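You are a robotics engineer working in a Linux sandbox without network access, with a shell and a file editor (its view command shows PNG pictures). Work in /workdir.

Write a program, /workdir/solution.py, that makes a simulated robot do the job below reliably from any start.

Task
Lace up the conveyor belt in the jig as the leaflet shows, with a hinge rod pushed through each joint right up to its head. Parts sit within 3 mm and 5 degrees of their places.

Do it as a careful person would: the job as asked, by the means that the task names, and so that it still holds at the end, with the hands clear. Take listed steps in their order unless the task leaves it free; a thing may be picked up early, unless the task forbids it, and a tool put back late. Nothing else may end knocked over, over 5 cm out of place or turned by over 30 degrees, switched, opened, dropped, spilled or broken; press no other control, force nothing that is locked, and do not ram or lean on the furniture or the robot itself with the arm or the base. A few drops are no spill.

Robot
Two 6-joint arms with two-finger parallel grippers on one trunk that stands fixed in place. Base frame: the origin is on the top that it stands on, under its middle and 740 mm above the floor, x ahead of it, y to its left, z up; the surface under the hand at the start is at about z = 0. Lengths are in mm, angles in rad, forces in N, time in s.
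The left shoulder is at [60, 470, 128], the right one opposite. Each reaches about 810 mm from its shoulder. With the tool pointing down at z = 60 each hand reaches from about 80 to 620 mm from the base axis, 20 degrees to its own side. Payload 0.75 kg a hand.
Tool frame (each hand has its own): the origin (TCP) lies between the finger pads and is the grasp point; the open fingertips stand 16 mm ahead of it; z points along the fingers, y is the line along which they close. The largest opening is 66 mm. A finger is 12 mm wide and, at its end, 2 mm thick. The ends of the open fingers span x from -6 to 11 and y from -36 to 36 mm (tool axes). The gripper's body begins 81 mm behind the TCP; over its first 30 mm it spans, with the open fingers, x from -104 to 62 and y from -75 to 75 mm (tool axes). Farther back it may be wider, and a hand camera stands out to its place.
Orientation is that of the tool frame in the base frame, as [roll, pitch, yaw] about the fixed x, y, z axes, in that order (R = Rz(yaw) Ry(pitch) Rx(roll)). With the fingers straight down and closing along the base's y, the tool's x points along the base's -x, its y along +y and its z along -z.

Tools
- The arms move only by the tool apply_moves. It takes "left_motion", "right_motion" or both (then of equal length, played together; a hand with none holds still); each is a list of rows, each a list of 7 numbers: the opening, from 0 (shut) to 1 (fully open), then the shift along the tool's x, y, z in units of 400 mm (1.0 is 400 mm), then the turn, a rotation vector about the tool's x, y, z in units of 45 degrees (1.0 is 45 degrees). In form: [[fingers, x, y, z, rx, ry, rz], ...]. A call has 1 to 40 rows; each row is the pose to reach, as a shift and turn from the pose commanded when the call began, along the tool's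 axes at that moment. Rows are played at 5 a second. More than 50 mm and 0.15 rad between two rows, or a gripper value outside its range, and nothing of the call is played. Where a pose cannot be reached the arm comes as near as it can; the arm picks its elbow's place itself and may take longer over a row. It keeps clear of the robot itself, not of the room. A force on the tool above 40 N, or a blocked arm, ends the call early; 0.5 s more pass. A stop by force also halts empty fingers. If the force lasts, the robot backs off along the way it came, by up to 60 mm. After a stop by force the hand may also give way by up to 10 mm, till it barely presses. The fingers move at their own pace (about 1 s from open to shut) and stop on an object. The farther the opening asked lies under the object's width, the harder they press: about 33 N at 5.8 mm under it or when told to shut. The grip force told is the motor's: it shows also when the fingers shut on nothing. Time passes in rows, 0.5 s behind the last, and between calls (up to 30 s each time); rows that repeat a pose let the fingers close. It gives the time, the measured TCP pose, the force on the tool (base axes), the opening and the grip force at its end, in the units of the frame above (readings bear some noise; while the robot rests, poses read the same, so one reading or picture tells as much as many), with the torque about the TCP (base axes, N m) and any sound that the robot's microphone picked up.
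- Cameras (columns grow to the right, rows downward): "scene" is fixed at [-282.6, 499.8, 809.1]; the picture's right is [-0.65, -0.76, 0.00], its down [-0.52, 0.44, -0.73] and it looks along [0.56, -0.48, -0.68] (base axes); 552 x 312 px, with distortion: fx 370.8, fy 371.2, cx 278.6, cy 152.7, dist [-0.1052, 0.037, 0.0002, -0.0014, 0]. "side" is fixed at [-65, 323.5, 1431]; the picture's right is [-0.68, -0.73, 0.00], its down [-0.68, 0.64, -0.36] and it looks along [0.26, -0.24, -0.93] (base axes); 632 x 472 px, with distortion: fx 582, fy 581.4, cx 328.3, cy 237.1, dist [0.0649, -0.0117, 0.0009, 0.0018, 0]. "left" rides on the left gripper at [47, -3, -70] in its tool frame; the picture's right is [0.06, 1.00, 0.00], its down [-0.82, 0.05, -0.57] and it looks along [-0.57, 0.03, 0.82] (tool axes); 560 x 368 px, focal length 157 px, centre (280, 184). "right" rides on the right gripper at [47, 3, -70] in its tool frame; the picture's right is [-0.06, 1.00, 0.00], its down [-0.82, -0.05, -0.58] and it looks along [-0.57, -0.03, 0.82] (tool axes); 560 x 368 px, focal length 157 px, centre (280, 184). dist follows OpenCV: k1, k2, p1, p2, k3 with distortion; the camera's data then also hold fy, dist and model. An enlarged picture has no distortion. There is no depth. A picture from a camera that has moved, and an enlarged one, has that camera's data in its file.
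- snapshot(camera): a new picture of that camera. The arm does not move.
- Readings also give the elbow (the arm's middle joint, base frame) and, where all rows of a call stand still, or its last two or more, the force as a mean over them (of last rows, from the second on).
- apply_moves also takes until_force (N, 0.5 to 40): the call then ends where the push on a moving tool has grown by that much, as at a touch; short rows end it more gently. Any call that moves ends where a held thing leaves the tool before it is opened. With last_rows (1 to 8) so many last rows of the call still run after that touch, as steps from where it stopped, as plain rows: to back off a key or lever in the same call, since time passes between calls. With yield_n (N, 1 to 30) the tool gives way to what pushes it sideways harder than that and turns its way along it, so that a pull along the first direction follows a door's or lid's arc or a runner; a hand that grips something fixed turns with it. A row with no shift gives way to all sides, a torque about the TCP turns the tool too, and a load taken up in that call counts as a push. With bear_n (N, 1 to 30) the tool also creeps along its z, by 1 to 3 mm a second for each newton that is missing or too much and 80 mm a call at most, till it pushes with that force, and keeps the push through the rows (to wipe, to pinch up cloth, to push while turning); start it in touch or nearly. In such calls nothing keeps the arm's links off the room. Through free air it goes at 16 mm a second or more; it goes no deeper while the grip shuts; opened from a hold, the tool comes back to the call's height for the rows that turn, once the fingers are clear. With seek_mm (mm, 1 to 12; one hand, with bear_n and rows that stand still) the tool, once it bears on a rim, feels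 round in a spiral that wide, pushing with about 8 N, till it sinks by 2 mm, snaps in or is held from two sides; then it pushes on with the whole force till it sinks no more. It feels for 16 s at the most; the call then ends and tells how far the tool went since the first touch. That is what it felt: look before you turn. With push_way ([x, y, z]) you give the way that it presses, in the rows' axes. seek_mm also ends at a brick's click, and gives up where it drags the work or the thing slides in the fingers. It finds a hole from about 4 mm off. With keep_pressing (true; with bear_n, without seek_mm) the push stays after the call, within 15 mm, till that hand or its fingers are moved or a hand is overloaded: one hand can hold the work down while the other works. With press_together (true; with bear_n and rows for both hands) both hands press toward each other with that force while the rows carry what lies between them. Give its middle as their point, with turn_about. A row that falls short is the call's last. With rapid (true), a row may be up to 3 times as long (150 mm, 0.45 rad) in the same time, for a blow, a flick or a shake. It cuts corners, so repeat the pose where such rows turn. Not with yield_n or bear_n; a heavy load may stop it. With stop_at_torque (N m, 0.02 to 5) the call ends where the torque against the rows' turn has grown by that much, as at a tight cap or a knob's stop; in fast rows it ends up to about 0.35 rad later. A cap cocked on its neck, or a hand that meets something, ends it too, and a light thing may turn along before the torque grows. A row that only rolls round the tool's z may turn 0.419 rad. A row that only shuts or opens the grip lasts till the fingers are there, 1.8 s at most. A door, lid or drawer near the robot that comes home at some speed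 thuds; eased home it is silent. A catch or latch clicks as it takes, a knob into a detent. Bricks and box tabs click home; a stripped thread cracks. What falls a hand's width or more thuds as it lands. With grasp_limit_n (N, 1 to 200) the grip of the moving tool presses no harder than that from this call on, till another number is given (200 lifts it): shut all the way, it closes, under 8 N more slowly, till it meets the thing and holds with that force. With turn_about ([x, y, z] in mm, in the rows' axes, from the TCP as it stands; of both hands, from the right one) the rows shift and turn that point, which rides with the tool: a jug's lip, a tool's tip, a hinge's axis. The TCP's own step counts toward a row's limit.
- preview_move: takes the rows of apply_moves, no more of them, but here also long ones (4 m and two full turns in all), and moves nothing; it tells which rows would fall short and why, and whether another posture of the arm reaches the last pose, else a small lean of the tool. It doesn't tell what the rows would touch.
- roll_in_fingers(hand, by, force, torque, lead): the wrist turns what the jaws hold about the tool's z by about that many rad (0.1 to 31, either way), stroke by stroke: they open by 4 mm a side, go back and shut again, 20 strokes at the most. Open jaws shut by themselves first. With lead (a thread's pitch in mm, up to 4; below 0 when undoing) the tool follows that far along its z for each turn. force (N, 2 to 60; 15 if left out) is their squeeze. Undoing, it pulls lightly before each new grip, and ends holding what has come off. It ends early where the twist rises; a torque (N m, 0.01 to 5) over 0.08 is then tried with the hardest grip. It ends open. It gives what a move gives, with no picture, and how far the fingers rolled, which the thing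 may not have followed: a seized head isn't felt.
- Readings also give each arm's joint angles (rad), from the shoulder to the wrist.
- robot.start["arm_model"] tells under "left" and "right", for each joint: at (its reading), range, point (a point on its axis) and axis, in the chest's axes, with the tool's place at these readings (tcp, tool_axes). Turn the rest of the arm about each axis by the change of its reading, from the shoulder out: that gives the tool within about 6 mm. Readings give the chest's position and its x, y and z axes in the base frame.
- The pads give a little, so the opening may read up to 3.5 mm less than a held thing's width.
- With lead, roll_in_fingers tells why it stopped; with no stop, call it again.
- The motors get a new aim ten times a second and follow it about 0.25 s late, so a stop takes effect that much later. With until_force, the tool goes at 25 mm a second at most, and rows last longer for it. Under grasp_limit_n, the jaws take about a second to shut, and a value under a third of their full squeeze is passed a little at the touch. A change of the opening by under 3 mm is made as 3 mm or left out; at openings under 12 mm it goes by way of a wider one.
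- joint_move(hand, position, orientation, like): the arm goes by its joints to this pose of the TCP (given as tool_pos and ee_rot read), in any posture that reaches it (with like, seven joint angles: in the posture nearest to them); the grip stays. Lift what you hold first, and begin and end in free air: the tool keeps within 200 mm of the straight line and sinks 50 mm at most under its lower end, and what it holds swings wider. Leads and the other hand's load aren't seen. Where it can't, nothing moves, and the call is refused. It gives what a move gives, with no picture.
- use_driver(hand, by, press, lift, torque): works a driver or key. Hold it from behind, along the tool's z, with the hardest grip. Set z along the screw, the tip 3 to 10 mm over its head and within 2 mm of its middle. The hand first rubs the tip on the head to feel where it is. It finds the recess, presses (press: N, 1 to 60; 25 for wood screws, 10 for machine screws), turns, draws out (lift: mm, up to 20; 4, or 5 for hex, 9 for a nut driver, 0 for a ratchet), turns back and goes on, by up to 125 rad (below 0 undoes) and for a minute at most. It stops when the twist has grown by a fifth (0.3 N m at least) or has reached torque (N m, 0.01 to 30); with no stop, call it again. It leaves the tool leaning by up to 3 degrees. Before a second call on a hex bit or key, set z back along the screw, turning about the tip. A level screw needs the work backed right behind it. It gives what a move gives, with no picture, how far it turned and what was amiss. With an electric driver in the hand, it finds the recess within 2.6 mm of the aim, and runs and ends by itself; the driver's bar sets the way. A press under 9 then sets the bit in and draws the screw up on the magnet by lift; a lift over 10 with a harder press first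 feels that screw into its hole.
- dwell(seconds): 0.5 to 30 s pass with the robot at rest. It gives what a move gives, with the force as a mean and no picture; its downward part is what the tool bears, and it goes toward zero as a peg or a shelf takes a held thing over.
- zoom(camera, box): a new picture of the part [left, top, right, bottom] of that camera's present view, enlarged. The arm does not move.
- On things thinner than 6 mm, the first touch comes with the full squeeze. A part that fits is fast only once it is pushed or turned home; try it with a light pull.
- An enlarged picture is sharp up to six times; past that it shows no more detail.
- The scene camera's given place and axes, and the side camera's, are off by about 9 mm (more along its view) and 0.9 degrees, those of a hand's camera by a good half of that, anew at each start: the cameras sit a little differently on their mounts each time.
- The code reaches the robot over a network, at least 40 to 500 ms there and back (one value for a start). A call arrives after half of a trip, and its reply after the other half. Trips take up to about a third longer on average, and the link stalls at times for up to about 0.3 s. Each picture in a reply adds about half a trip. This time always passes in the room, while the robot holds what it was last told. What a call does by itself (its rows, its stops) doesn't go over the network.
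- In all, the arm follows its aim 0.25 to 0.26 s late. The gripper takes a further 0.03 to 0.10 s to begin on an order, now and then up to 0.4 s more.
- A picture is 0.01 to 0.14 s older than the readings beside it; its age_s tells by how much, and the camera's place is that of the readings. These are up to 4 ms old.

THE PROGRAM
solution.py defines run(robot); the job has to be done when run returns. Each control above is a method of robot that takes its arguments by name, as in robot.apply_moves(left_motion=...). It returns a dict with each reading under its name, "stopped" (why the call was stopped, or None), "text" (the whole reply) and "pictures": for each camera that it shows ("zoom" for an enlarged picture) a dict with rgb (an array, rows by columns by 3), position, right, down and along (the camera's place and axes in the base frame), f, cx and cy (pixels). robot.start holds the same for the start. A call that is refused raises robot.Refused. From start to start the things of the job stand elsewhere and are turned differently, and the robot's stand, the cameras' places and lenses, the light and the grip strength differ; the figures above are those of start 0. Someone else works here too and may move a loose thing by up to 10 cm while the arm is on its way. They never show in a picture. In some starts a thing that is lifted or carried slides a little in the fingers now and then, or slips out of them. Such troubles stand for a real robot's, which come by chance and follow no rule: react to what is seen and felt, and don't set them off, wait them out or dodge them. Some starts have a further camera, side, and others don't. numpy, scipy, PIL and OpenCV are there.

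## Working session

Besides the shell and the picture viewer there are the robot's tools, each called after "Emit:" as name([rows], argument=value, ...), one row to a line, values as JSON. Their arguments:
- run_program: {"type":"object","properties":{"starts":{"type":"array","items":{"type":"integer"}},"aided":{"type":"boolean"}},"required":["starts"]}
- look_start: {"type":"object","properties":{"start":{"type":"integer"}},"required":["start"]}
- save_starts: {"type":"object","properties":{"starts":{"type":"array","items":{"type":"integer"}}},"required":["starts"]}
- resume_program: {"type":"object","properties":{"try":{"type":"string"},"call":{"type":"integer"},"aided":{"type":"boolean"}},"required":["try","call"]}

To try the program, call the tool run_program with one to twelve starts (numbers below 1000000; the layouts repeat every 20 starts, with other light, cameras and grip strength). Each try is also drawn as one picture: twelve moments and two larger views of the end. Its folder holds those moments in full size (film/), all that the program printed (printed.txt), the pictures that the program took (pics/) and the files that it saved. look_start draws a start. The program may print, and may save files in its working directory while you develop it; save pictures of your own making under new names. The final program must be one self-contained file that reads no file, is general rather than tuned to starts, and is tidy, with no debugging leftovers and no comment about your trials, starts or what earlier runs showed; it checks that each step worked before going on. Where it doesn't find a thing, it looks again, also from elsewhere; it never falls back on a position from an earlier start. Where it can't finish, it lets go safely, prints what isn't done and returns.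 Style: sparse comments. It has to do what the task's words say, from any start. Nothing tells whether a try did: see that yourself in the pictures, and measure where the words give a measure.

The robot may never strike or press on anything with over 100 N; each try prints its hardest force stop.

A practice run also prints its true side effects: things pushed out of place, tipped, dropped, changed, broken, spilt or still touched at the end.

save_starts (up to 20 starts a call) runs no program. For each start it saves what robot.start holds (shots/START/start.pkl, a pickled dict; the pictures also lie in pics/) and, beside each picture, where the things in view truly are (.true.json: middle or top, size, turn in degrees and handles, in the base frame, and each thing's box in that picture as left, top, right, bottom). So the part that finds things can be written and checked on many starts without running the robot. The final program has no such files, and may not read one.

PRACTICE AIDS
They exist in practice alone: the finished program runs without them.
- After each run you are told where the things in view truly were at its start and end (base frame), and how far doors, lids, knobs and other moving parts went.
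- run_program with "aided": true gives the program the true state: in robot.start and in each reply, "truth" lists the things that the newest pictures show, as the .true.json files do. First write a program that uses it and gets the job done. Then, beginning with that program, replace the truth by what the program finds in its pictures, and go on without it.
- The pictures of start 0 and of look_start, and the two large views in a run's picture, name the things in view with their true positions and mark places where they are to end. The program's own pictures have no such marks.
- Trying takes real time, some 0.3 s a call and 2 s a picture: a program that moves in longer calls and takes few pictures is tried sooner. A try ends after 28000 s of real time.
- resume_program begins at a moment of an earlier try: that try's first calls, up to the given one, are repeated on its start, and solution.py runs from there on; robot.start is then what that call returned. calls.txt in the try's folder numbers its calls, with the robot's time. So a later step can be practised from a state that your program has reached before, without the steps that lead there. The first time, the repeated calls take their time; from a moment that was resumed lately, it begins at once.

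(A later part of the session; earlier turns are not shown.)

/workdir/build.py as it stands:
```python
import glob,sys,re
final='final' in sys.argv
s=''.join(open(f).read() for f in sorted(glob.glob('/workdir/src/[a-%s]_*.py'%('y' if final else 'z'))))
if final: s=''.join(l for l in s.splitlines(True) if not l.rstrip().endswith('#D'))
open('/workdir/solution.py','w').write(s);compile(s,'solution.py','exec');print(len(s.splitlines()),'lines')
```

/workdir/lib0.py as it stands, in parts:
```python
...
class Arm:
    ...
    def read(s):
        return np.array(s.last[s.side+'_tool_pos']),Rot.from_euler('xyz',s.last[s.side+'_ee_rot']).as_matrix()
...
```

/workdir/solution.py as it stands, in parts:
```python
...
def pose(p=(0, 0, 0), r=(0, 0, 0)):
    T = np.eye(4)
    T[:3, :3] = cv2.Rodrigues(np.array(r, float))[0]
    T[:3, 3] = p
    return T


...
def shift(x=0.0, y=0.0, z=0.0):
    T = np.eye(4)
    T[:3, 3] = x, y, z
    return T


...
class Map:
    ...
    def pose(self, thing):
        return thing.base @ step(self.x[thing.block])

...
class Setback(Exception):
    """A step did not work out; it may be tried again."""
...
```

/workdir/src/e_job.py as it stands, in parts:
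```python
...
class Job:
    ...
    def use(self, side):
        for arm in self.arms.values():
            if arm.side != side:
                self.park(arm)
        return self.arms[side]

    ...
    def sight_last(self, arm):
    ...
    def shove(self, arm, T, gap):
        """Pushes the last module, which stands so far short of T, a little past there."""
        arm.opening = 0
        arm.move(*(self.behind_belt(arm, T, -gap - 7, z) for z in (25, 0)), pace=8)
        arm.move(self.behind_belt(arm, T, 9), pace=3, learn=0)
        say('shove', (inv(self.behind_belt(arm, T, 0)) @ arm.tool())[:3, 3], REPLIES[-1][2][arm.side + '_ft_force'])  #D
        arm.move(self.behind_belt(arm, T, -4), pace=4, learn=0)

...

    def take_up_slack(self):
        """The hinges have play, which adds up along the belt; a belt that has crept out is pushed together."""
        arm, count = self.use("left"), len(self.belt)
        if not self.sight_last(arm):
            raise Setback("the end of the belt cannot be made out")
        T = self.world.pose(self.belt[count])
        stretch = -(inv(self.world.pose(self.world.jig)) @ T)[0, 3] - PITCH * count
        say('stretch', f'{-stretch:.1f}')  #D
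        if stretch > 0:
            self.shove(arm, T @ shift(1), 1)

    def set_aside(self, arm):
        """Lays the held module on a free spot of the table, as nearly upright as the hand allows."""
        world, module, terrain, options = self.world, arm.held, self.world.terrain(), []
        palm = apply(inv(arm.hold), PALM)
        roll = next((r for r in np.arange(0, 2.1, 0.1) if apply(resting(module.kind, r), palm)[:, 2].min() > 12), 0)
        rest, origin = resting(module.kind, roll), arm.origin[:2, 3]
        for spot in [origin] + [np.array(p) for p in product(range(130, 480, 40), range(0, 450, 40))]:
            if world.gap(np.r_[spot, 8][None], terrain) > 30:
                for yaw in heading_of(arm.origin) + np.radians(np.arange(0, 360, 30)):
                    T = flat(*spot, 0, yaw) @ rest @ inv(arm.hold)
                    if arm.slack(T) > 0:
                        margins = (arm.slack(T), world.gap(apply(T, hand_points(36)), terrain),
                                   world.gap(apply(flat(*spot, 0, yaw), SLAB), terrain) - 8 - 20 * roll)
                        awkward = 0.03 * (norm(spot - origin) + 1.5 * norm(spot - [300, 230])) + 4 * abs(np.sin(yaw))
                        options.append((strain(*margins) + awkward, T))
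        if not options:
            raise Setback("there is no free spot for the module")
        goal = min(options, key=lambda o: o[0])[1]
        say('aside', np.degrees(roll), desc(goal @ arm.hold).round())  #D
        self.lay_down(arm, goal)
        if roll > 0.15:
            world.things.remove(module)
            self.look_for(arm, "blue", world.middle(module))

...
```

Emit:
run_program(starts=[261,262,263,264,265,266,268,269,277,297,280,287])

```text
start 261: the program ran to its end; ended at 584 s after 366 calls; force stops 0; side effects: none; picture: runs/069_start261/film.png
truly, at the start (base frame, mm): flight module middle [295.0, 432.0, 26.0], turned -147.0 degrees; hinge rod middle [256.0, -262.0, 25.0], turned -11.0 degrees; flat belt module middle [175.0, 269.0, 8.0], turned 101.0 degrees; hinge rod middle [292.0, -269.0, 25.0], turned 169.0 degrees; flat belt module middle [267.0, 202.0, 8.0], turned -97.0 degrees; hinge rod middle [326.0, -275.0, 25.0], turned 169.0 degrees; flight module middle [450.0, 296.0, 26.0], turned 87.0 degrees; hinge rod middle [361.0, -282.0, 25.0], turned 169.0 degrees; flat belt module middle [357.0, 231.0, 8.0], turned -90.0 degrees; hinge rod middle [395.0, -288.0, 25.0], turned 169.0 degrees; rod rack middle [326.0, -276.0, 13.0], turned -101.0 degrees; family tray lid middle [305.0, 795.0, 14.0], turned 0.0 degrees; probe chart middle [584.0, -855.0, 133.0], turned -90.0 degrees; leaflet middle [568.0, -78.0, 133.0], turned -92.0 degrees
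truly, at the end (base frame, mm): flight module middle [367.0, 5.0, 54.0], turned 90.0 degrees; hinge rod middle [274.0, 3.0, 35.0], turned 0.0 degrees; flat belt module middle [330.0, 6.0, 36.0], turned 90.0 degrees; hinge rod middle [235.0, 3.0, 35.0], turned -180.0 degrees; flat belt module middle [292.0, 6.0, 36.0], turned -90.0 degrees; hinge rod middle [311.0, 3.0, 35.0], turned 180.0 degrees; flight module middle [255.0, 6.0, 54.0], turned 90.0 degrees; hinge rod middle [349.0, 2.0, 35.0], turned -180.0 degrees; flat belt module middle [217.0, 6.0, 36.0], turned -90.0 degrees; hinge rod middle [386.0, 2.0, 36.0], turned 180.0 degrees; rod rack middle [323.0, -276.0, 13.0], turned -101.0 degrees
The belt is laced.

start 262: the program ran to its end; ended at 711 s after 380 calls; force stops 0; side effects: none; picture: runs/069_start262/film.png
truly, at the start (base frame, mm): flight module middle [332.0, 437.0, 26.0], turned 32.0 degrees; hinge rod middle [264.0, -263.0, 25.0], turned -11.0 degrees; flat belt module middle [108.0, 170.0, 8.0], turned 134.0 degrees; hinge rod middle [299.0, -270.0, 25.0], turned 169.0 degrees; flat belt module middle [273.0, 232.0, 8.0], turned -76.0 degrees; hinge rod middle [334.0, -277.0, 25.0], turned 169.0 degrees; flight module middle [500.0, 220.0, 26.0], turned -92.0 degrees; hinge rod middle [368.0, -284.0, 25.0], turned 169.0 degrees; flat belt module middle [393.0, 234.0, 8.0], turned -65.0 degrees; hinge rod middle [402.0, -290.0, 25.0], turned 169.0 degrees; rod rack middle [333.0, -277.0, 13.0], turned -101.0 degrees; family tray lid middle [355.0, 795.0, 14.0], turned 0.0 degrees
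truly, at the end (base frame, mm): flight module middle [417.0, 6.0, 54.0], turned 90.0 degrees; hinge rod middle [286.0, 3.0, 35.0], turned 0.0 degrees; flat belt module middle [342.0, 6.0, 36.0], turned -90.0 degrees; hinge rod middle [324.0, 3.0, 35.0], turned -180.0 degrees; flat belt module middle [380.0, 6.0, 36.0], turned -90.0 degrees; hinge rod middle [361.0, 3.0, 35.0], turned 180.0 degrees; flight module middle [305.0, 6.0, 54.0], turned -90.0 degrees; hinge rod middle [398.0, 3.0, 35.0], turned 180.0 degrees; flat belt module middle [267.0, 6.0, 36.0], turned -90.0 degrees; hinge rod middle [436.0, 2.0, 36.0], turned 180.0 degrees; rod rack middle [325.0, -278.0, 13.0], turned -102.0 degrees
The belt is laced.

start 263: the program ran to its end; ended at 617 s after 365 calls; force stops 0; side effects: none; picture: runs/069_start263/film.png
truly, at the start (base frame, mm): flight module middle [350.0, 436.0, 26.0], turned -27.0 degrees; hinge rod middle [219.0, -227.0, 25.0], turned 11.0 degrees; flat belt module middle [176.0, -65.0, 8.0], turned 179.0 degrees; hinge rod middle [255.0, -219.0, 25.0], turned -169.0 degrees; flat belt module middle [319.0, 283.0, 8.0], turned -68.0 degrees; hinge rod middle [289.0, -213.0, 25.0], turned -169.0 degrees; flight module middle [508.0, 324.0, 26.0], turned -173.0 degrees; hinge rod middle [324.0, -206.0, 25.0], turned -169.0 degrees; flat belt module middle [41.0, 224.0, 8.0], turned -173.0 degrees; hinge rod middle [358.0, -199.0, 25.0], turned -169.0 degrees; rod rack middle [289.0, -213.0, 13.0], turned -79.0 degrees; probe chart middle [534.0, -805.0, 133.0], turned -90.0 degrees
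truly, at the end (base frame, mm): flight module middle [317.0, 56.0, 54.0], turned 90.0 degrees; hinge rod middle [221.0, 53.0, 35.0], turned -1.0 degrees; flat belt module middle [164.0, 56.0, 36.0], turned 89.0 degrees; hinge rod middle [260.0, 53.0, 35.0], turned 180.0 degrees; flat belt module middle [241.0, 56.0, 36.0], turned -91.0 degrees; hinge rod middle [183.0, 53.0, 35.0], turned 179.0 degrees; flight module middle [202.0, 56.0, 54.0], turned -91.0 degrees; hinge rod middle [336.0, 52.0, 36.0], turned 180.0 degrees; flat belt module middle [280.0, 56.0, 36.0], turned 90.0 degrees; hinge rod middle [299.0, 53.0, 35.0], turned 180.0 degrees; rod rack middle [281.0, -215.0, 13.0], turned -79.0 degrees
The belt is laced.

start 264: the program ran to its end; ended at 624 s after 365 calls; force stops 0; side effects: none; picture: runs/069_start264/film.png
truly, at the start (base frame, mm): flight module middle [294.0, 396.0, 26.0], turned 5.0 degrees; hinge rod middle [326.0, -268.0, 25.0], turned -9.0 degrees; flat belt module middle [91.0, 56.0, 8.0], turned -87.0 degrees; hinge rod middle [362.0, -273.0, 25.0], turned 171.0 degrees; flat belt module middle [424.0, -126.0, 8.0], turned -8.0 degrees; hinge rod middle [397.0, -278.0, 25.0], turned 171.0 degrees; flight module middle [556.0, 315.0, 26.0], turned 177.0 degrees; hinge rod middle [432.0, -283.0, 25.0], turned 171.0 degrees; flat belt module middle [285.0, 256.0, 8.0], turned 167.0 degrees; hinge rod middle [466.0, -288.0, 25.0], turned 171.0 degrees; rod rack middle [396.0, -279.0, 13.0], turned -99.0 degrees; leaflet middle [636.0, -58.0, 133.0], turned -93.0 degrees
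truly, at the end (base frame, mm): flight module middle [417.0, 6.0, 54.0], turned -90.0 degrees; hinge rod middle [361.0, 3.0, 35.0], turned 0.0 degrees; flat belt module middle [342.0, 6.0, 36.0], turned 90.0 degrees; hinge rod middle [323.0, 3.0, 35.0], turned 180.0 degrees; flat belt module middle [265.0, 6.0, 36.0], turned -90.0 degrees; hinge rod middle [284.0, 3.0, 35.0], turned 180.0 degrees; flight module middle [304.0, 6.0, 54.0], turned -90.0 degrees; hinge rod middle [436.0, 2.0, 36.0], turned 180.0 degrees; flat belt module middle [380.0, 6.0, 36.0], turned 90.0 degrees; hinge rod middle [399.0, 3.0, 35.0], turned 180.0 degrees; rod rack middle [391.0, -279.0, 13.0], turned -99.0 degrees
Setback: the part is no longer where it was
The belt is laced.

start 265: the program ran to its end; ended at 586 s after 360 calls; force stops 0; side effects: none; picture: runs/069_start265/film.png
truly, at the start (base frame, mm): flight module middle [379.0, 362.0, 26.0], turned 3.0 degrees; hinge rod middle [288.0, -431.0, 25.0], turned 20.0 degrees; flat belt module middle [208.0, 236.0, 8.0], turned -81.0 degrees; hinge rod middle [322.0, -418.0, 25.0], turned -160.0 degrees; flat belt module middle [127.0, 51.0, 8.0], turned 83.0 degrees; hinge rod middle [355.0, -406.0, 25.0], turned -160.0 degrees; flight module middle [444.0, 225.0, 26.0], turned -88.0 degrees; hinge rod middle [388.0, -394.0, 25.0], turned -160.0 degrees; flat belt module middle [343.0, 165.0, 8.0], turned -73.0 degrees; hinge rod middle [421.0, -382.0, 25.0], turned -160.0 degrees; rod rack middle [355.0, -407.0, 13.0], turned -70.0 degrees; probe chart middle [584.0, -855.0, 133.0], turned -90.0 degrees
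truly, at the end (base frame, mm): flight module middle [368.0, 6.0, 54.0], turned 90.0 degrees; hinge rod middle [311.0, 2.0, 35.0], turned 0.0 degrees; flat belt module middle [330.0, 5.0, 36.0], turned -90.0 degrees; hinge rod middle [273.0, 3.0, 35.0], turned -180.0 degrees; flat belt module middle [216.0, 6.0, 36.0], turned 90.0 degrees; hinge rod middle [235.0, 3.0, 35.0], turned 180.0 degrees; flight module middle [254.0, 6.0, 54.0], turned -90.0 degrees; hinge rod middle [386.0, 2.0, 36.0], turned -180.0 degrees; flat belt module middle [292.0, 6.0, 36.0], turned -90.0 degrees; hinge rod middle [349.0, 2.0, 35.0], turned 180.0 degrees; rod rack middle [353.0, -407.0, 13.0], turned -69.0 degrees
The belt is laced.

start 266: the program ran to its end; ended at 583 s after 360 calls; force stops 0; side effects: none; picture: runs/069_start266/film.png
truly, at the start (base frame, mm): flight module middle [432.0, 466.0, 26.0], turned 121.0 degrees; hinge rod middle [281.0, -268.0, 25.0], turned 20.0 degrees; flat belt module middle [240.0, 263.0, 8.0], turned -89.0 degrees; hinge rod middle [315.0, -255.0, 25.0], turned -160.0 degrees; flat belt module middle [93.0, 167.0, 8.0], turned -95.0 degrees; hinge rod middle [348.0, -243.0, 25.0], turned -160.0 degrees; flight module middle [351.0, 224.0, 26.0], turned 107.0 degrees; hinge rod middle [381.0, -231.0, 25.0], turned -160.0 degrees; flat belt module middle [360.0, -76.0, 8.0], turned 173.0 degrees; hinge rod middle [414.0, -219.0, 25.0], turned -160.0 degrees; rod rack middle [347.0, -244.0, 13.0], turned -70.0 degrees; probe chart middle [634.0, -805.0, 133.0], turned -90.0 degrees
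truly, at the end (base frame, mm): flight module middle [417.0, 56.0, 54.0], turned 90.0 degrees; hinge rod middle [286.0, 53.0, 35.0], turned 0.0 degrees; flat belt module middle [342.0, 56.0, 36.0], turned -90.0 degrees; hinge rod middle [323.0, 53.0, 35.0], turned 180.0 degrees; flat belt module middle [380.0, 56.0, 36.0], turned -90.0 degrees; hinge rod middle [361.0, 53.0, 35.0], turned 180.0 degrees; flight module middle [305.0, 56.0, 54.0], turned 90.0 degrees; hinge rod middle [398.0, 53.0, 35.0], turned 179.0 degrees; flat belt module middle [267.0, 55.0, 36.0], turned 90.0 degrees; hinge rod middle [436.0, 52.0, 36.0], turned 180.0 degrees; rod rack middle [342.0, -246.0, 13.0], turned -70.0 degrees
The belt is laced.

start 268: the program ran to its end; ended at 652 s after 382 calls; force stops 0; side effects: none; picture: runs/069_start268/film.png
truly, at the start (base frame, mm): flight module middle [91.0, 248.0, 26.0], turned 4.0 degrees; hinge rod middle [213.0, -327.0, 25.0], turned 15.0 degrees; flat belt module middle [103.0, 88.0, 8.0], turned -104.0 degrees; hinge rod middle [248.0, -318.0, 25.0], turned -165.0 degrees; flat belt module middle [315.0, 148.0, 8.0], turned 91.0 degrees; hinge rod middle [282.0, -309.0, 25.0], turned -165.0 degrees; flight module middle [449.0, 216.0, 26.0], turned 130.0 degrees; hinge rod middle [316.0, -300.0, 25.0], turned -165.0 degrees; flat belt module middle [310.0, 356.0, 8.0], turned -103.0 degrees; hinge rod middle [350.0, -291.0, 25.0], turned -165.0 degrees; rod rack middle [282.0, -310.0, 13.0], turned -75.0 degrees; family tray lid middle [305.0, 745.0, 14.0], turned 0.0 degrees; leaflet middle [571.0, -104.0, 133.0], turned -95.0 degrees
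truly, at the end (base frame, mm): flight module middle [367.0, -44.0, 54.0], turned -91.0 degrees; hinge rod middle [234.0, -48.0, 35.0], turned -1.0 degrees; flat belt module middle [216.0, -45.0, 36.0], turned 89.0 degrees; hinge rod middle [272.0, -47.0, 35.0], turned 179.0 degrees; flat belt module middle [328.0, -44.0, 36.0], turned 89.0 degrees; hinge rod middle [309.0, -47.0, 35.0], turned 179.0 degrees; flight module middle [253.0, -45.0, 54.0], turned 89.0 degrees; hinge rod middle [347.0, -47.0, 35.0], turned 179.0 degrees; flat belt module middle [291.0, -44.0, 36.0], turned 89.0 degrees; hinge rod middle [386.0, -48.0, 36.0], turned 180.0 degrees; rod rack middle [278.0, -311.0, 13.0], turned -76.0 degrees; family tray lid middle [305.0, 745.0, 14.0], turned 0.0 degrees; leaflet middle [571.0, -104.0, 133.0], turned -95.0 degrees
The belt is laced.

start 269: the program ran to its end; ended at 760 s after 380 calls; force stops 0; side effects: none; picture: runs/069_start269/film.png
truly, at the start (base frame, mm): flight module middle [272.0, 400.0, 26.0], turned 144.0 degrees; hinge rod middle [153.0, -338.0, 25.0], turned 26.0 degrees; flat belt module middle [99.0, 128.0, 8.0], turned -158.0 degrees; hinge rod middle [185.0, -322.0, 25.0], turned -154.0 degrees; flat belt module middle [237.0, 179.0, 8.0], turned -94.0 degrees; hinge rod middle [217.0, -306.0, 25.0], turned -154.0 degrees; flight module middle [548.0, 154.0, 26.0], turned 55.0 degrees; hinge rod middle [248.0, -290.0, 25.0], turned -154.0 degrees; flat belt module middle [370.0, 174.0, 8.0], turned -107.0 degrees; hinge rod middle [279.0, -275.0, 25.0], turned -154.0 degrees; rod rack middle [216.0, -307.0, 13.0], turned -64.0 degrees; leaflet middle [571.0, -173.0, 133.0], turned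 -96.0 degrees
truly, at the end (base frame, mm): flight module middle [368.0, -44.0, 54.0], turned -90.0 degrees; hinge rod middle [234.0, -47.0, 35.0], turned -1.0 degrees; flat belt module middle [330.0, -44.0, 36.0], turned -90.0 degrees; hinge rod middle [272.0, -47.0, 35.0], turned 179.0 degrees; flat belt module middle [291.0, -44.0, 36.0], turned -91.0 degrees; hinge rod middle [310.0, -48.0, 35.0], turned 180.0 degrees; flight module middle [253.0, -44.0, 54.0], turned 89.0 degrees; hinge rod middle [349.0, -47.0, 35.0], turned 180.0 degrees; flat belt module middle [215.0, -44.0, 36.0], turned -90.0 degrees; hinge rod middle [386.0, -48.0, 36.0], turned -180.0 degrees; rod rack middle [212.0, -309.0, 13.0], turned -64.0 degrees; leaflet middle [571.0, -173.0, 133.0], turned -96.0 degrees; family tray lid middle [305.0, 745.0, 14.0], turned 0.0 degrees
The belt is laced.

start 277: the program ran to its end; ended at 681 s after 364 calls; force stops 0; side effects: none; picture: runs/069_start277/film.png
truly, at the start (base frame, mm): flight module middle [208.0, 374.0, 26.0], turned -161.0 degrees; hinge rod middle [308.0, -260.0, 25.0], turned 8.0 degrees; flat belt module middle [98.0, 131.0, 8.0], turned 159.0 degrees; hinge rod middle [344.0, -255.0, 25.0], turned -172.0 degrees; flat belt module middle [288.0, 228.0, 8.0], turned -62.0 degrees; hinge rod middle [379.0, -250.0, 25.0], turned -172.0 degrees; flight module middle [614.0, 245.0, 26.0], turned -2.0 degrees; hinge rod middle [413.0, -245.0, 25.0], turned -172.0 degrees; flat belt module middle [398.0, 160.0, 8.0], turned -89.0 degrees; hinge rod middle [448.0, -240.0, 25.0], turned -172.0 degrees; rod rack middle [378.0, -251.0, 13.0], turned -82.0 degrees
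truly, at the end (base frame, mm): flight module middle [417.0, 6.0, 54.0], turned 90.0 degrees; hinge rod middle [359.0, 3.0, 35.0], turned -1.0 degrees; flat belt module middle [379.0, 6.0, 36.0], turned -91.0 degrees; hinge rod middle [320.0, 3.0, 35.0], turned 179.0 degrees; flat belt module middle [340.0, 6.0, 36.0], turned -91.0 degrees; hinge rod middle [281.0, 3.0, 35.0], turned 179.0 degrees; flight module middle [301.0, 6.0, 54.0], turned 89.0 degrees; hinge rod middle [398.0, 3.0, 35.0], turned 180.0 degrees; flat belt module middle [263.0, 6.0, 36.0], turned -91.0 degrees; hinge rod middle [436.0, 2.0, 36.0], turned 180.0 degrees; rod rack middle [377.0, -251.0, 13.0], turned -81.0 degrees
The belt is laced.

start 297: the program ran to its end; ended at 631 s after 371 calls; force stops 0; side effects: none; picture: runs/069_start297/film.png
truly, at the start (base frame, mm): flight module middle [208.0, 374.0, 26.0], turned -161.0 degrees; hinge rod middle [308.0, -260.0, 25.0], turned 8.0 degrees; flat belt module middle [98.0, 131.0, 8.0], turned 159.0 degrees; hinge rod middle [344.0, -255.0, 25.0], turned -172.0 degrees; flat belt module middle [288.0, 228.0, 8.0], turned -62.0 degrees; hinge rod middle [379.0, -250.0, 25.0], turned -172.0 degrees; flight module middle [614.0, 245.0, 26.0], turned -2.0 degrees; hinge rod middle [413.0, -245.0, 25.0], turned -172.0 degrees; flat belt module middle [398.0, 160.0, 8.0], turned -89.0 degrees; hinge rod middle [448.0, -240.0, 25.0], turned -172.0 degrees; rod rack middle [378.0, -251.0, 13.0], turned -82.0 degrees
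truly, at the end (base frame, mm): flight module middle [416.0, 6.0, 54.0], turned 89.0 degrees; hinge rod middle [359.0, 2.0, 35.0], turned -1.0 degrees; flat belt module middle [378.0, 6.0, 36.0], turned -91.0 degrees; hinge rod middle [322.0, 3.0, 35.0], turned 179.0 degrees; flat belt module middle [341.0, 6.0, 36.0], turned -91.0 degrees; hinge rod middle [284.0, 3.0, 35.0], turned 179.0 degrees; flight module middle [303.0, 6.0, 54.0], turned 89.0 degrees; hinge rod middle [397.0, 3.0, 35.0], turned 179.0 degrees; flat belt module middle [266.0, 6.0, 36.0], turned -91.0 degrees; hinge rod middle [435.0, 2.0, 36.0], turned 180.0 degrees; rod rack middle [372.0, -249.0, 13.0], turned -82.0 degrees
The belt is laced.

start 280: the program ran to its end; ended at 651 s after 362 calls; force stops 0; side effects: none; picture: runs/069_start280/film.png
truly, at the start (base frame, mm): flight module middle [263.0, 316.0, 26.0], turned 25.0 degrees; hinge rod middle [349.0, -331.0, 25.0], turned -29.0 degrees; flat belt module middle [153.0, 104.0, 8.0], turned 46.0 degrees; hinge rod middle [381.0, -349.0, 25.0], turned 151.0 degrees; flat belt module middle [325.0, 160.0, 8.0], turned -77.0 degrees; hinge rod middle [412.0, -366.0, 25.0], turned 151.0 degrees; flight module middle [500.0, 170.0, 26.0], turned -92.0 degrees; hinge rod middle [442.0, -383.0, 25.0], turned 151.0 degrees; flat belt module middle [421.0, 208.0, 8.0], turned -93.0 degrees; hinge rod middle [473.0, -400.0, 25.0], turned 151.0 degrees; rod rack middle [411.0, -366.0, 13.0], turned -119.0 degrees; family tray lid middle [355.0, 745.0, 14.0], turned 0.0 degrees
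truly, at the end (base frame, mm): flight module middle [417.0, -44.0, 54.0], turned -91.0 degrees; hinge rod middle [360.0, -47.0, 35.0], turned -1.0 degrees; flat belt module middle [379.0, -44.0, 36.0], turned 89.0 degrees; hinge rod middle [322.0, -48.0, 35.0], turned 179.0 degrees; flat belt module middle [341.0, -44.0, 36.0], turned -91.0 degrees; hinge rod middle [284.0, -46.0, 35.0], turned 179.0 degrees; flight module middle [303.0, -44.0, 54.0], turned -91.0 degrees; hinge rod middle [436.0, -48.0, 36.0], turned 180.0 degrees; flat belt module middle [265.0, -44.0, 36.0], turned -91.0 degrees; hinge rod middle [398.0, -47.0, 35.0], turned 180.0 degrees; rod rack middle [408.0, -366.0, 13.0], turned -120.0 degrees; family tray lid middle [355.0, 745.0, 14.0], turned 0.0 degrees
The belt is laced.

start 287: the program ran to its end; ended at 788 s after 415 calls; force stops 0; side effects: none; picture: runs/069_start287/film.png
truly, at the start (base frame, mm): flight module middle [241.0, 410.0, 26.0], turned 130.0 degrees; hinge rod middle [197.0, -331.0, 25.0], turned -14.0 degrees; flat belt module middle [125.0, 100.0, 8.0], turned 29.0 degrees; hinge rod middle [232.0, -340.0, 25.0], turned 166.0 degrees; flat belt module middle [303.0, 224.0, 8.0], turned -73.0 degrees; hinge rod middle [266.0, -348.0, 25.0], turned 166.0 degrees; flight module middle [550.0, 275.0, 26.0], turned -115.0 degrees; hinge rod middle [300.0, -357.0, 25.0], turned 166.0 degrees; flat belt module middle [398.0, 175.0, 8.0], turned 90.0 degrees; hinge rod middle [334.0, -365.0, 25.0], turned 166.0 degrees; rod rack middle [265.0, -349.0, 13.0], turned -104.0 degrees
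truly, at the end (base frame, mm): flight module middle [417.0, 6.0, 54.0], turned -91.0 degrees; hinge rod middle [285.0, 3.0, 35.0], turned -1.0 degrees; flat belt module middle [379.0, 6.0, 36.0], turned 89.0 degrees; hinge rod middle [323.0, 3.0, 35.0], turned 179.0 degrees; flat belt module middle [342.0, 6.0, 36.0], turned -91.0 degrees; hinge rod middle [360.0, 3.0, 35.0], turned 179.0 degrees; flight module middle [304.0, 6.0, 54.0], turned -91.0 degrees; hinge rod middle [398.0, 3.0, 35.0], turned 179.0 degrees; flat belt module middle [267.0, 6.0, 36.0], turned 89.0 degrees; hinge rod middle [436.0, 2.0, 36.0], turned 180.0 degrees; rod rack middle [261.0, -348.0, 13.0], turned -105.0 degrees
Setback: the part slipped out of the hand
Setback: the right arm was stopped
Setback: the part is no longer where it was
The belt is laced.
```

```bash
cd /workdir && for s in 277 297 262 263; do echo == $s; tail -14 runs/069_start$s/calls.txt | cut -c1-200; done; grep -n "take_up_slack" -B22 -A22 src/e_job.py | sed -n 60,140p; ls dev
```

```text
== 277
351 653.7 s apply_moves
352 654.0 s snapshot
353 659.6 s apply_moves
354 664.8 s apply_moves
355 665.1 s zoom
356 667.2 s apply_moves
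357 667.5 s zoom
358 669.7 s apply_moves
359 670.0 s zoom
360 672.3 s apply_moves
361 672.6 s zoom
362 674.8 s apply_moves
363 675.1 s zoom
364 680.5 s apply_moves
== 297
358 606.0 s apply_moves
359 611.5 s apply_moves
360 612.3 s apply_moves
361 617.4 s apply_moves
362 617.5 s zoom
363 619.5 s apply_moves
364 619.6 s zoom
365 621.5 s apply_moves
366 621.6 s zoom
367 623.6 s apply_moves
368 623.8 s zoom
369 625.6 s apply_moves
370 625.7 s zoom
371 630.8 s apply_moves
== 262
367 685.5 s zoom
368 687.7 s apply_moves
369 688.0 s zoom
370 691.5 s apply_moves
371 693.3 s apply_moves
372 694.9 s apply_moves
373 696.1 s apply_moves
374 697.7 s apply_moves
375 700.4 s apply_moves
376 702.4 s apply_moves
377 702.7 s zoom
378 704.9 s apply_moves
379 705.1 s zoom
380 710.5 s apply_moves
== 263
352 592.9 s apply_moves
353 593.0 s snapshot
354 598.0 s apply_moves
355 603.3 s apply_moves
356 603.3 s zoom
357 605.2 s apply_moves
358 605.2 s zoom
359 607.1 s apply_moves
360 607.1 s zoom
361 608.9 s apply_moves
362 609.0 s zoom
363 610.9 s apply_moves
364 610.9 s zoom
365 616.5 s apply_moves
586-        for what, k in LEAFLET[:count]:
587-            if (what, k) not in self.done:
588-                (self.add_module if what == "module" else self.add_rod)(k)
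589-                self.done.add((what, k))
590-        self.tried.clear()
591-
592-    def finish(self):
593-        """Later steps may have jogged the belt, so it is pushed together and each head is checked again."""
594-        self.advance(len(LEAFLET))
595:        self.take_up_slack()
596-        for k in sorted(self.belt):
597-            self.done.remove(("rod", k))
598-            self.add_rod(k)
599-            self.done.add(("rod", k))
600-
601-    def recover(self, patience=2):
602-        """Gets the hands clear after a setback. A part is laid down once its grip has failed too often."""
603-        for arm in self.arms.values():
604-            thing, dropped = arm.held, arm.dropped()
605-            if dropped:
606-                place, arm.held, self.tried = apply(arm.tool() @ arm.hold, thing.middle), None, self.tried[:-1]
607-            if arm.tool()[2, 3] < 110:
608-                arm.move(shift(z=40) @ arm.tool(), pace=10)
609-            arm.synchronise()
610-            arm.doubt()
611-            arm.failures += 1
612-            if dropped:
613-                self.look_for(arm, thing.colour, place)
614-            elif thing and arm.failures > patience and thing.kind == "rod":
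615-                self.put_back(self.use(arm.side))
616-            elif thing and arm.failures > patience:
617-                self.set_aside(self.use(arm.side))
arm.pkl
cam_cmp.py
dat.py
fing.pkl
fins.py
heads.py
kin.py
lay.pkl
lay.py
lay2.py
layouts.pkl
lib.py
load.py
mnt.py
mnt2.py
p1.py
p2.py
p3.py
pics.py
plan.py
q1.py
replay.py
rods.py
rodscan.py
scan.pkl
scan.py
slips.py
slit.py
t1.py
t2.py
t3.py
t4.py
u1.py
u2.py
u3.py
u4.py
v0.py
vis.py
```

View /workdir/runs/069_start277/film.png

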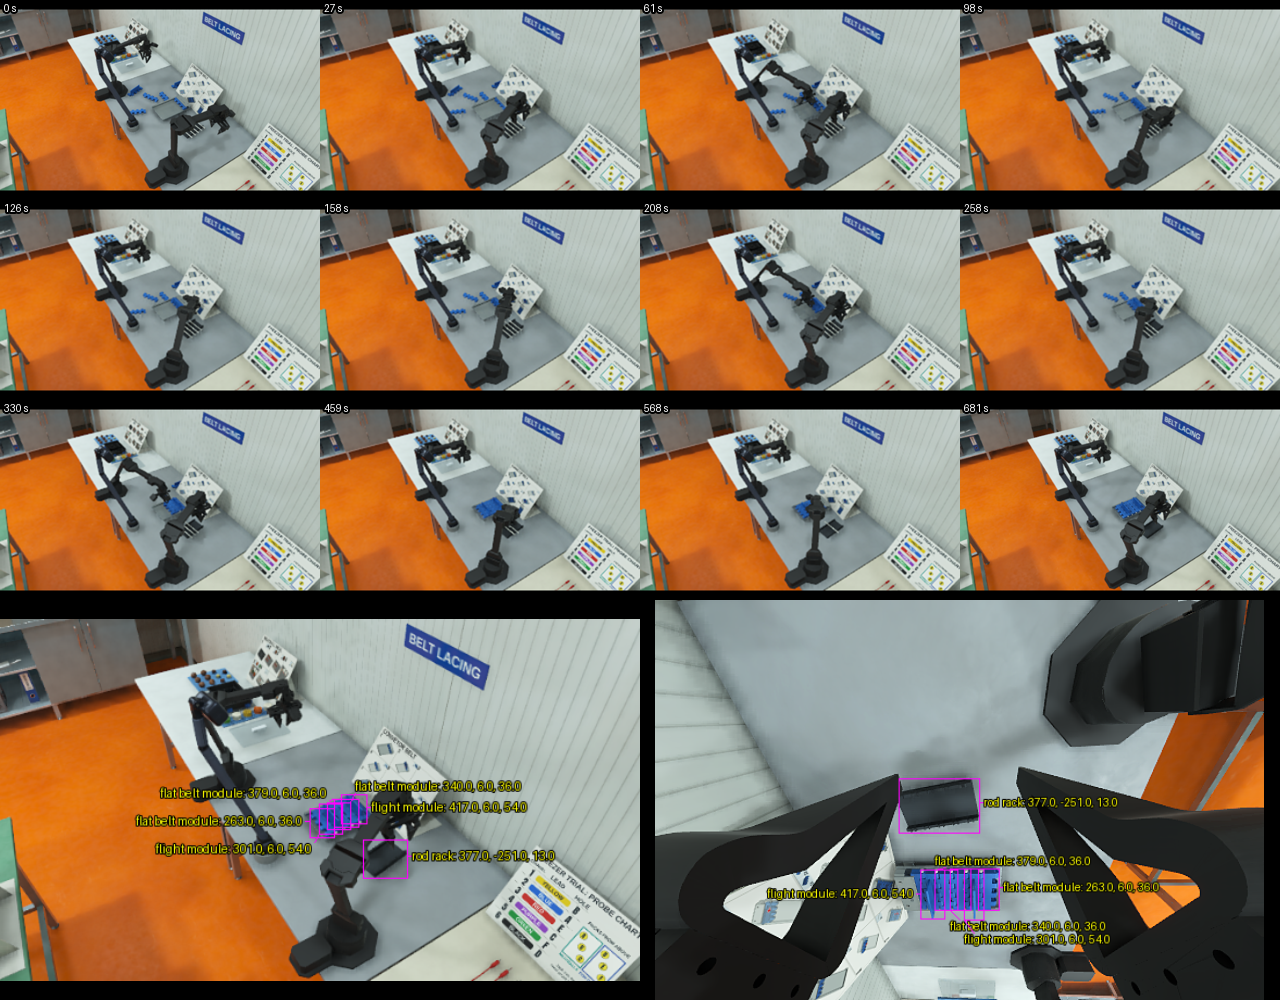

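```bash
cd /workdir && export OPENBLAS_NUM_THREADS=1 && python - <<'E'
p='src/e_job.py'
s=open(p).read()
old=s[s.index("    def take_up_slack(self):"):s.index("    def set_aside(self, arm):")]
new='''    def take_up_slack(self):
        """The play of the hinges adds up along the belt, so it is pushed together against its clamped end."""
        arm, last = self.use("left"), self.belt[len(self.belt)]
        if not self.sight_last(arm):
            raise Setback("the end of the belt cannot be made out")
        self.shove(arm, self.world.pose(last) @ shift(1), 1)

'''
open(p,'w').write(s.replace(old,new))
E
python build.py final && diff final_v7.py solution.py; grep -n "say(\|shown(\|#D\|LOG\|SHOTS\|FITS\|MARKS\|REPLIES" solution.py; awk 'length>120' solution.py; grep -c PITCH solution.py; python -c "import solution" && cp solution.py final_v8.py && cp -r src src_bak14
```

```text
1598 lines
1324,1325c1324,1325
<         """The hinges have play, which adds up along the belt; a belt that has crept out is pushed together."""
<         arm, count = self.use("left"), len(self.belt)
---
>         """The play of the hinges adds up along the belt, so it is pushed together against its clamped end."""
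>         arm, last = self.use("left"), self.belt[len(self.belt)]
1328,1331c1328
<         T = self.world.pose(self.belt[count])
<         stretch = -(inv(self.world.pose(self.world.jig)) @ T)[0, 3] - PITCH * count
<         if stretch > 0:
<             self.shove(arm, T @ shift(1), 1)
---
>         self.shove(arm, self.world.pose(last) @ shift(1), 1)
6
```

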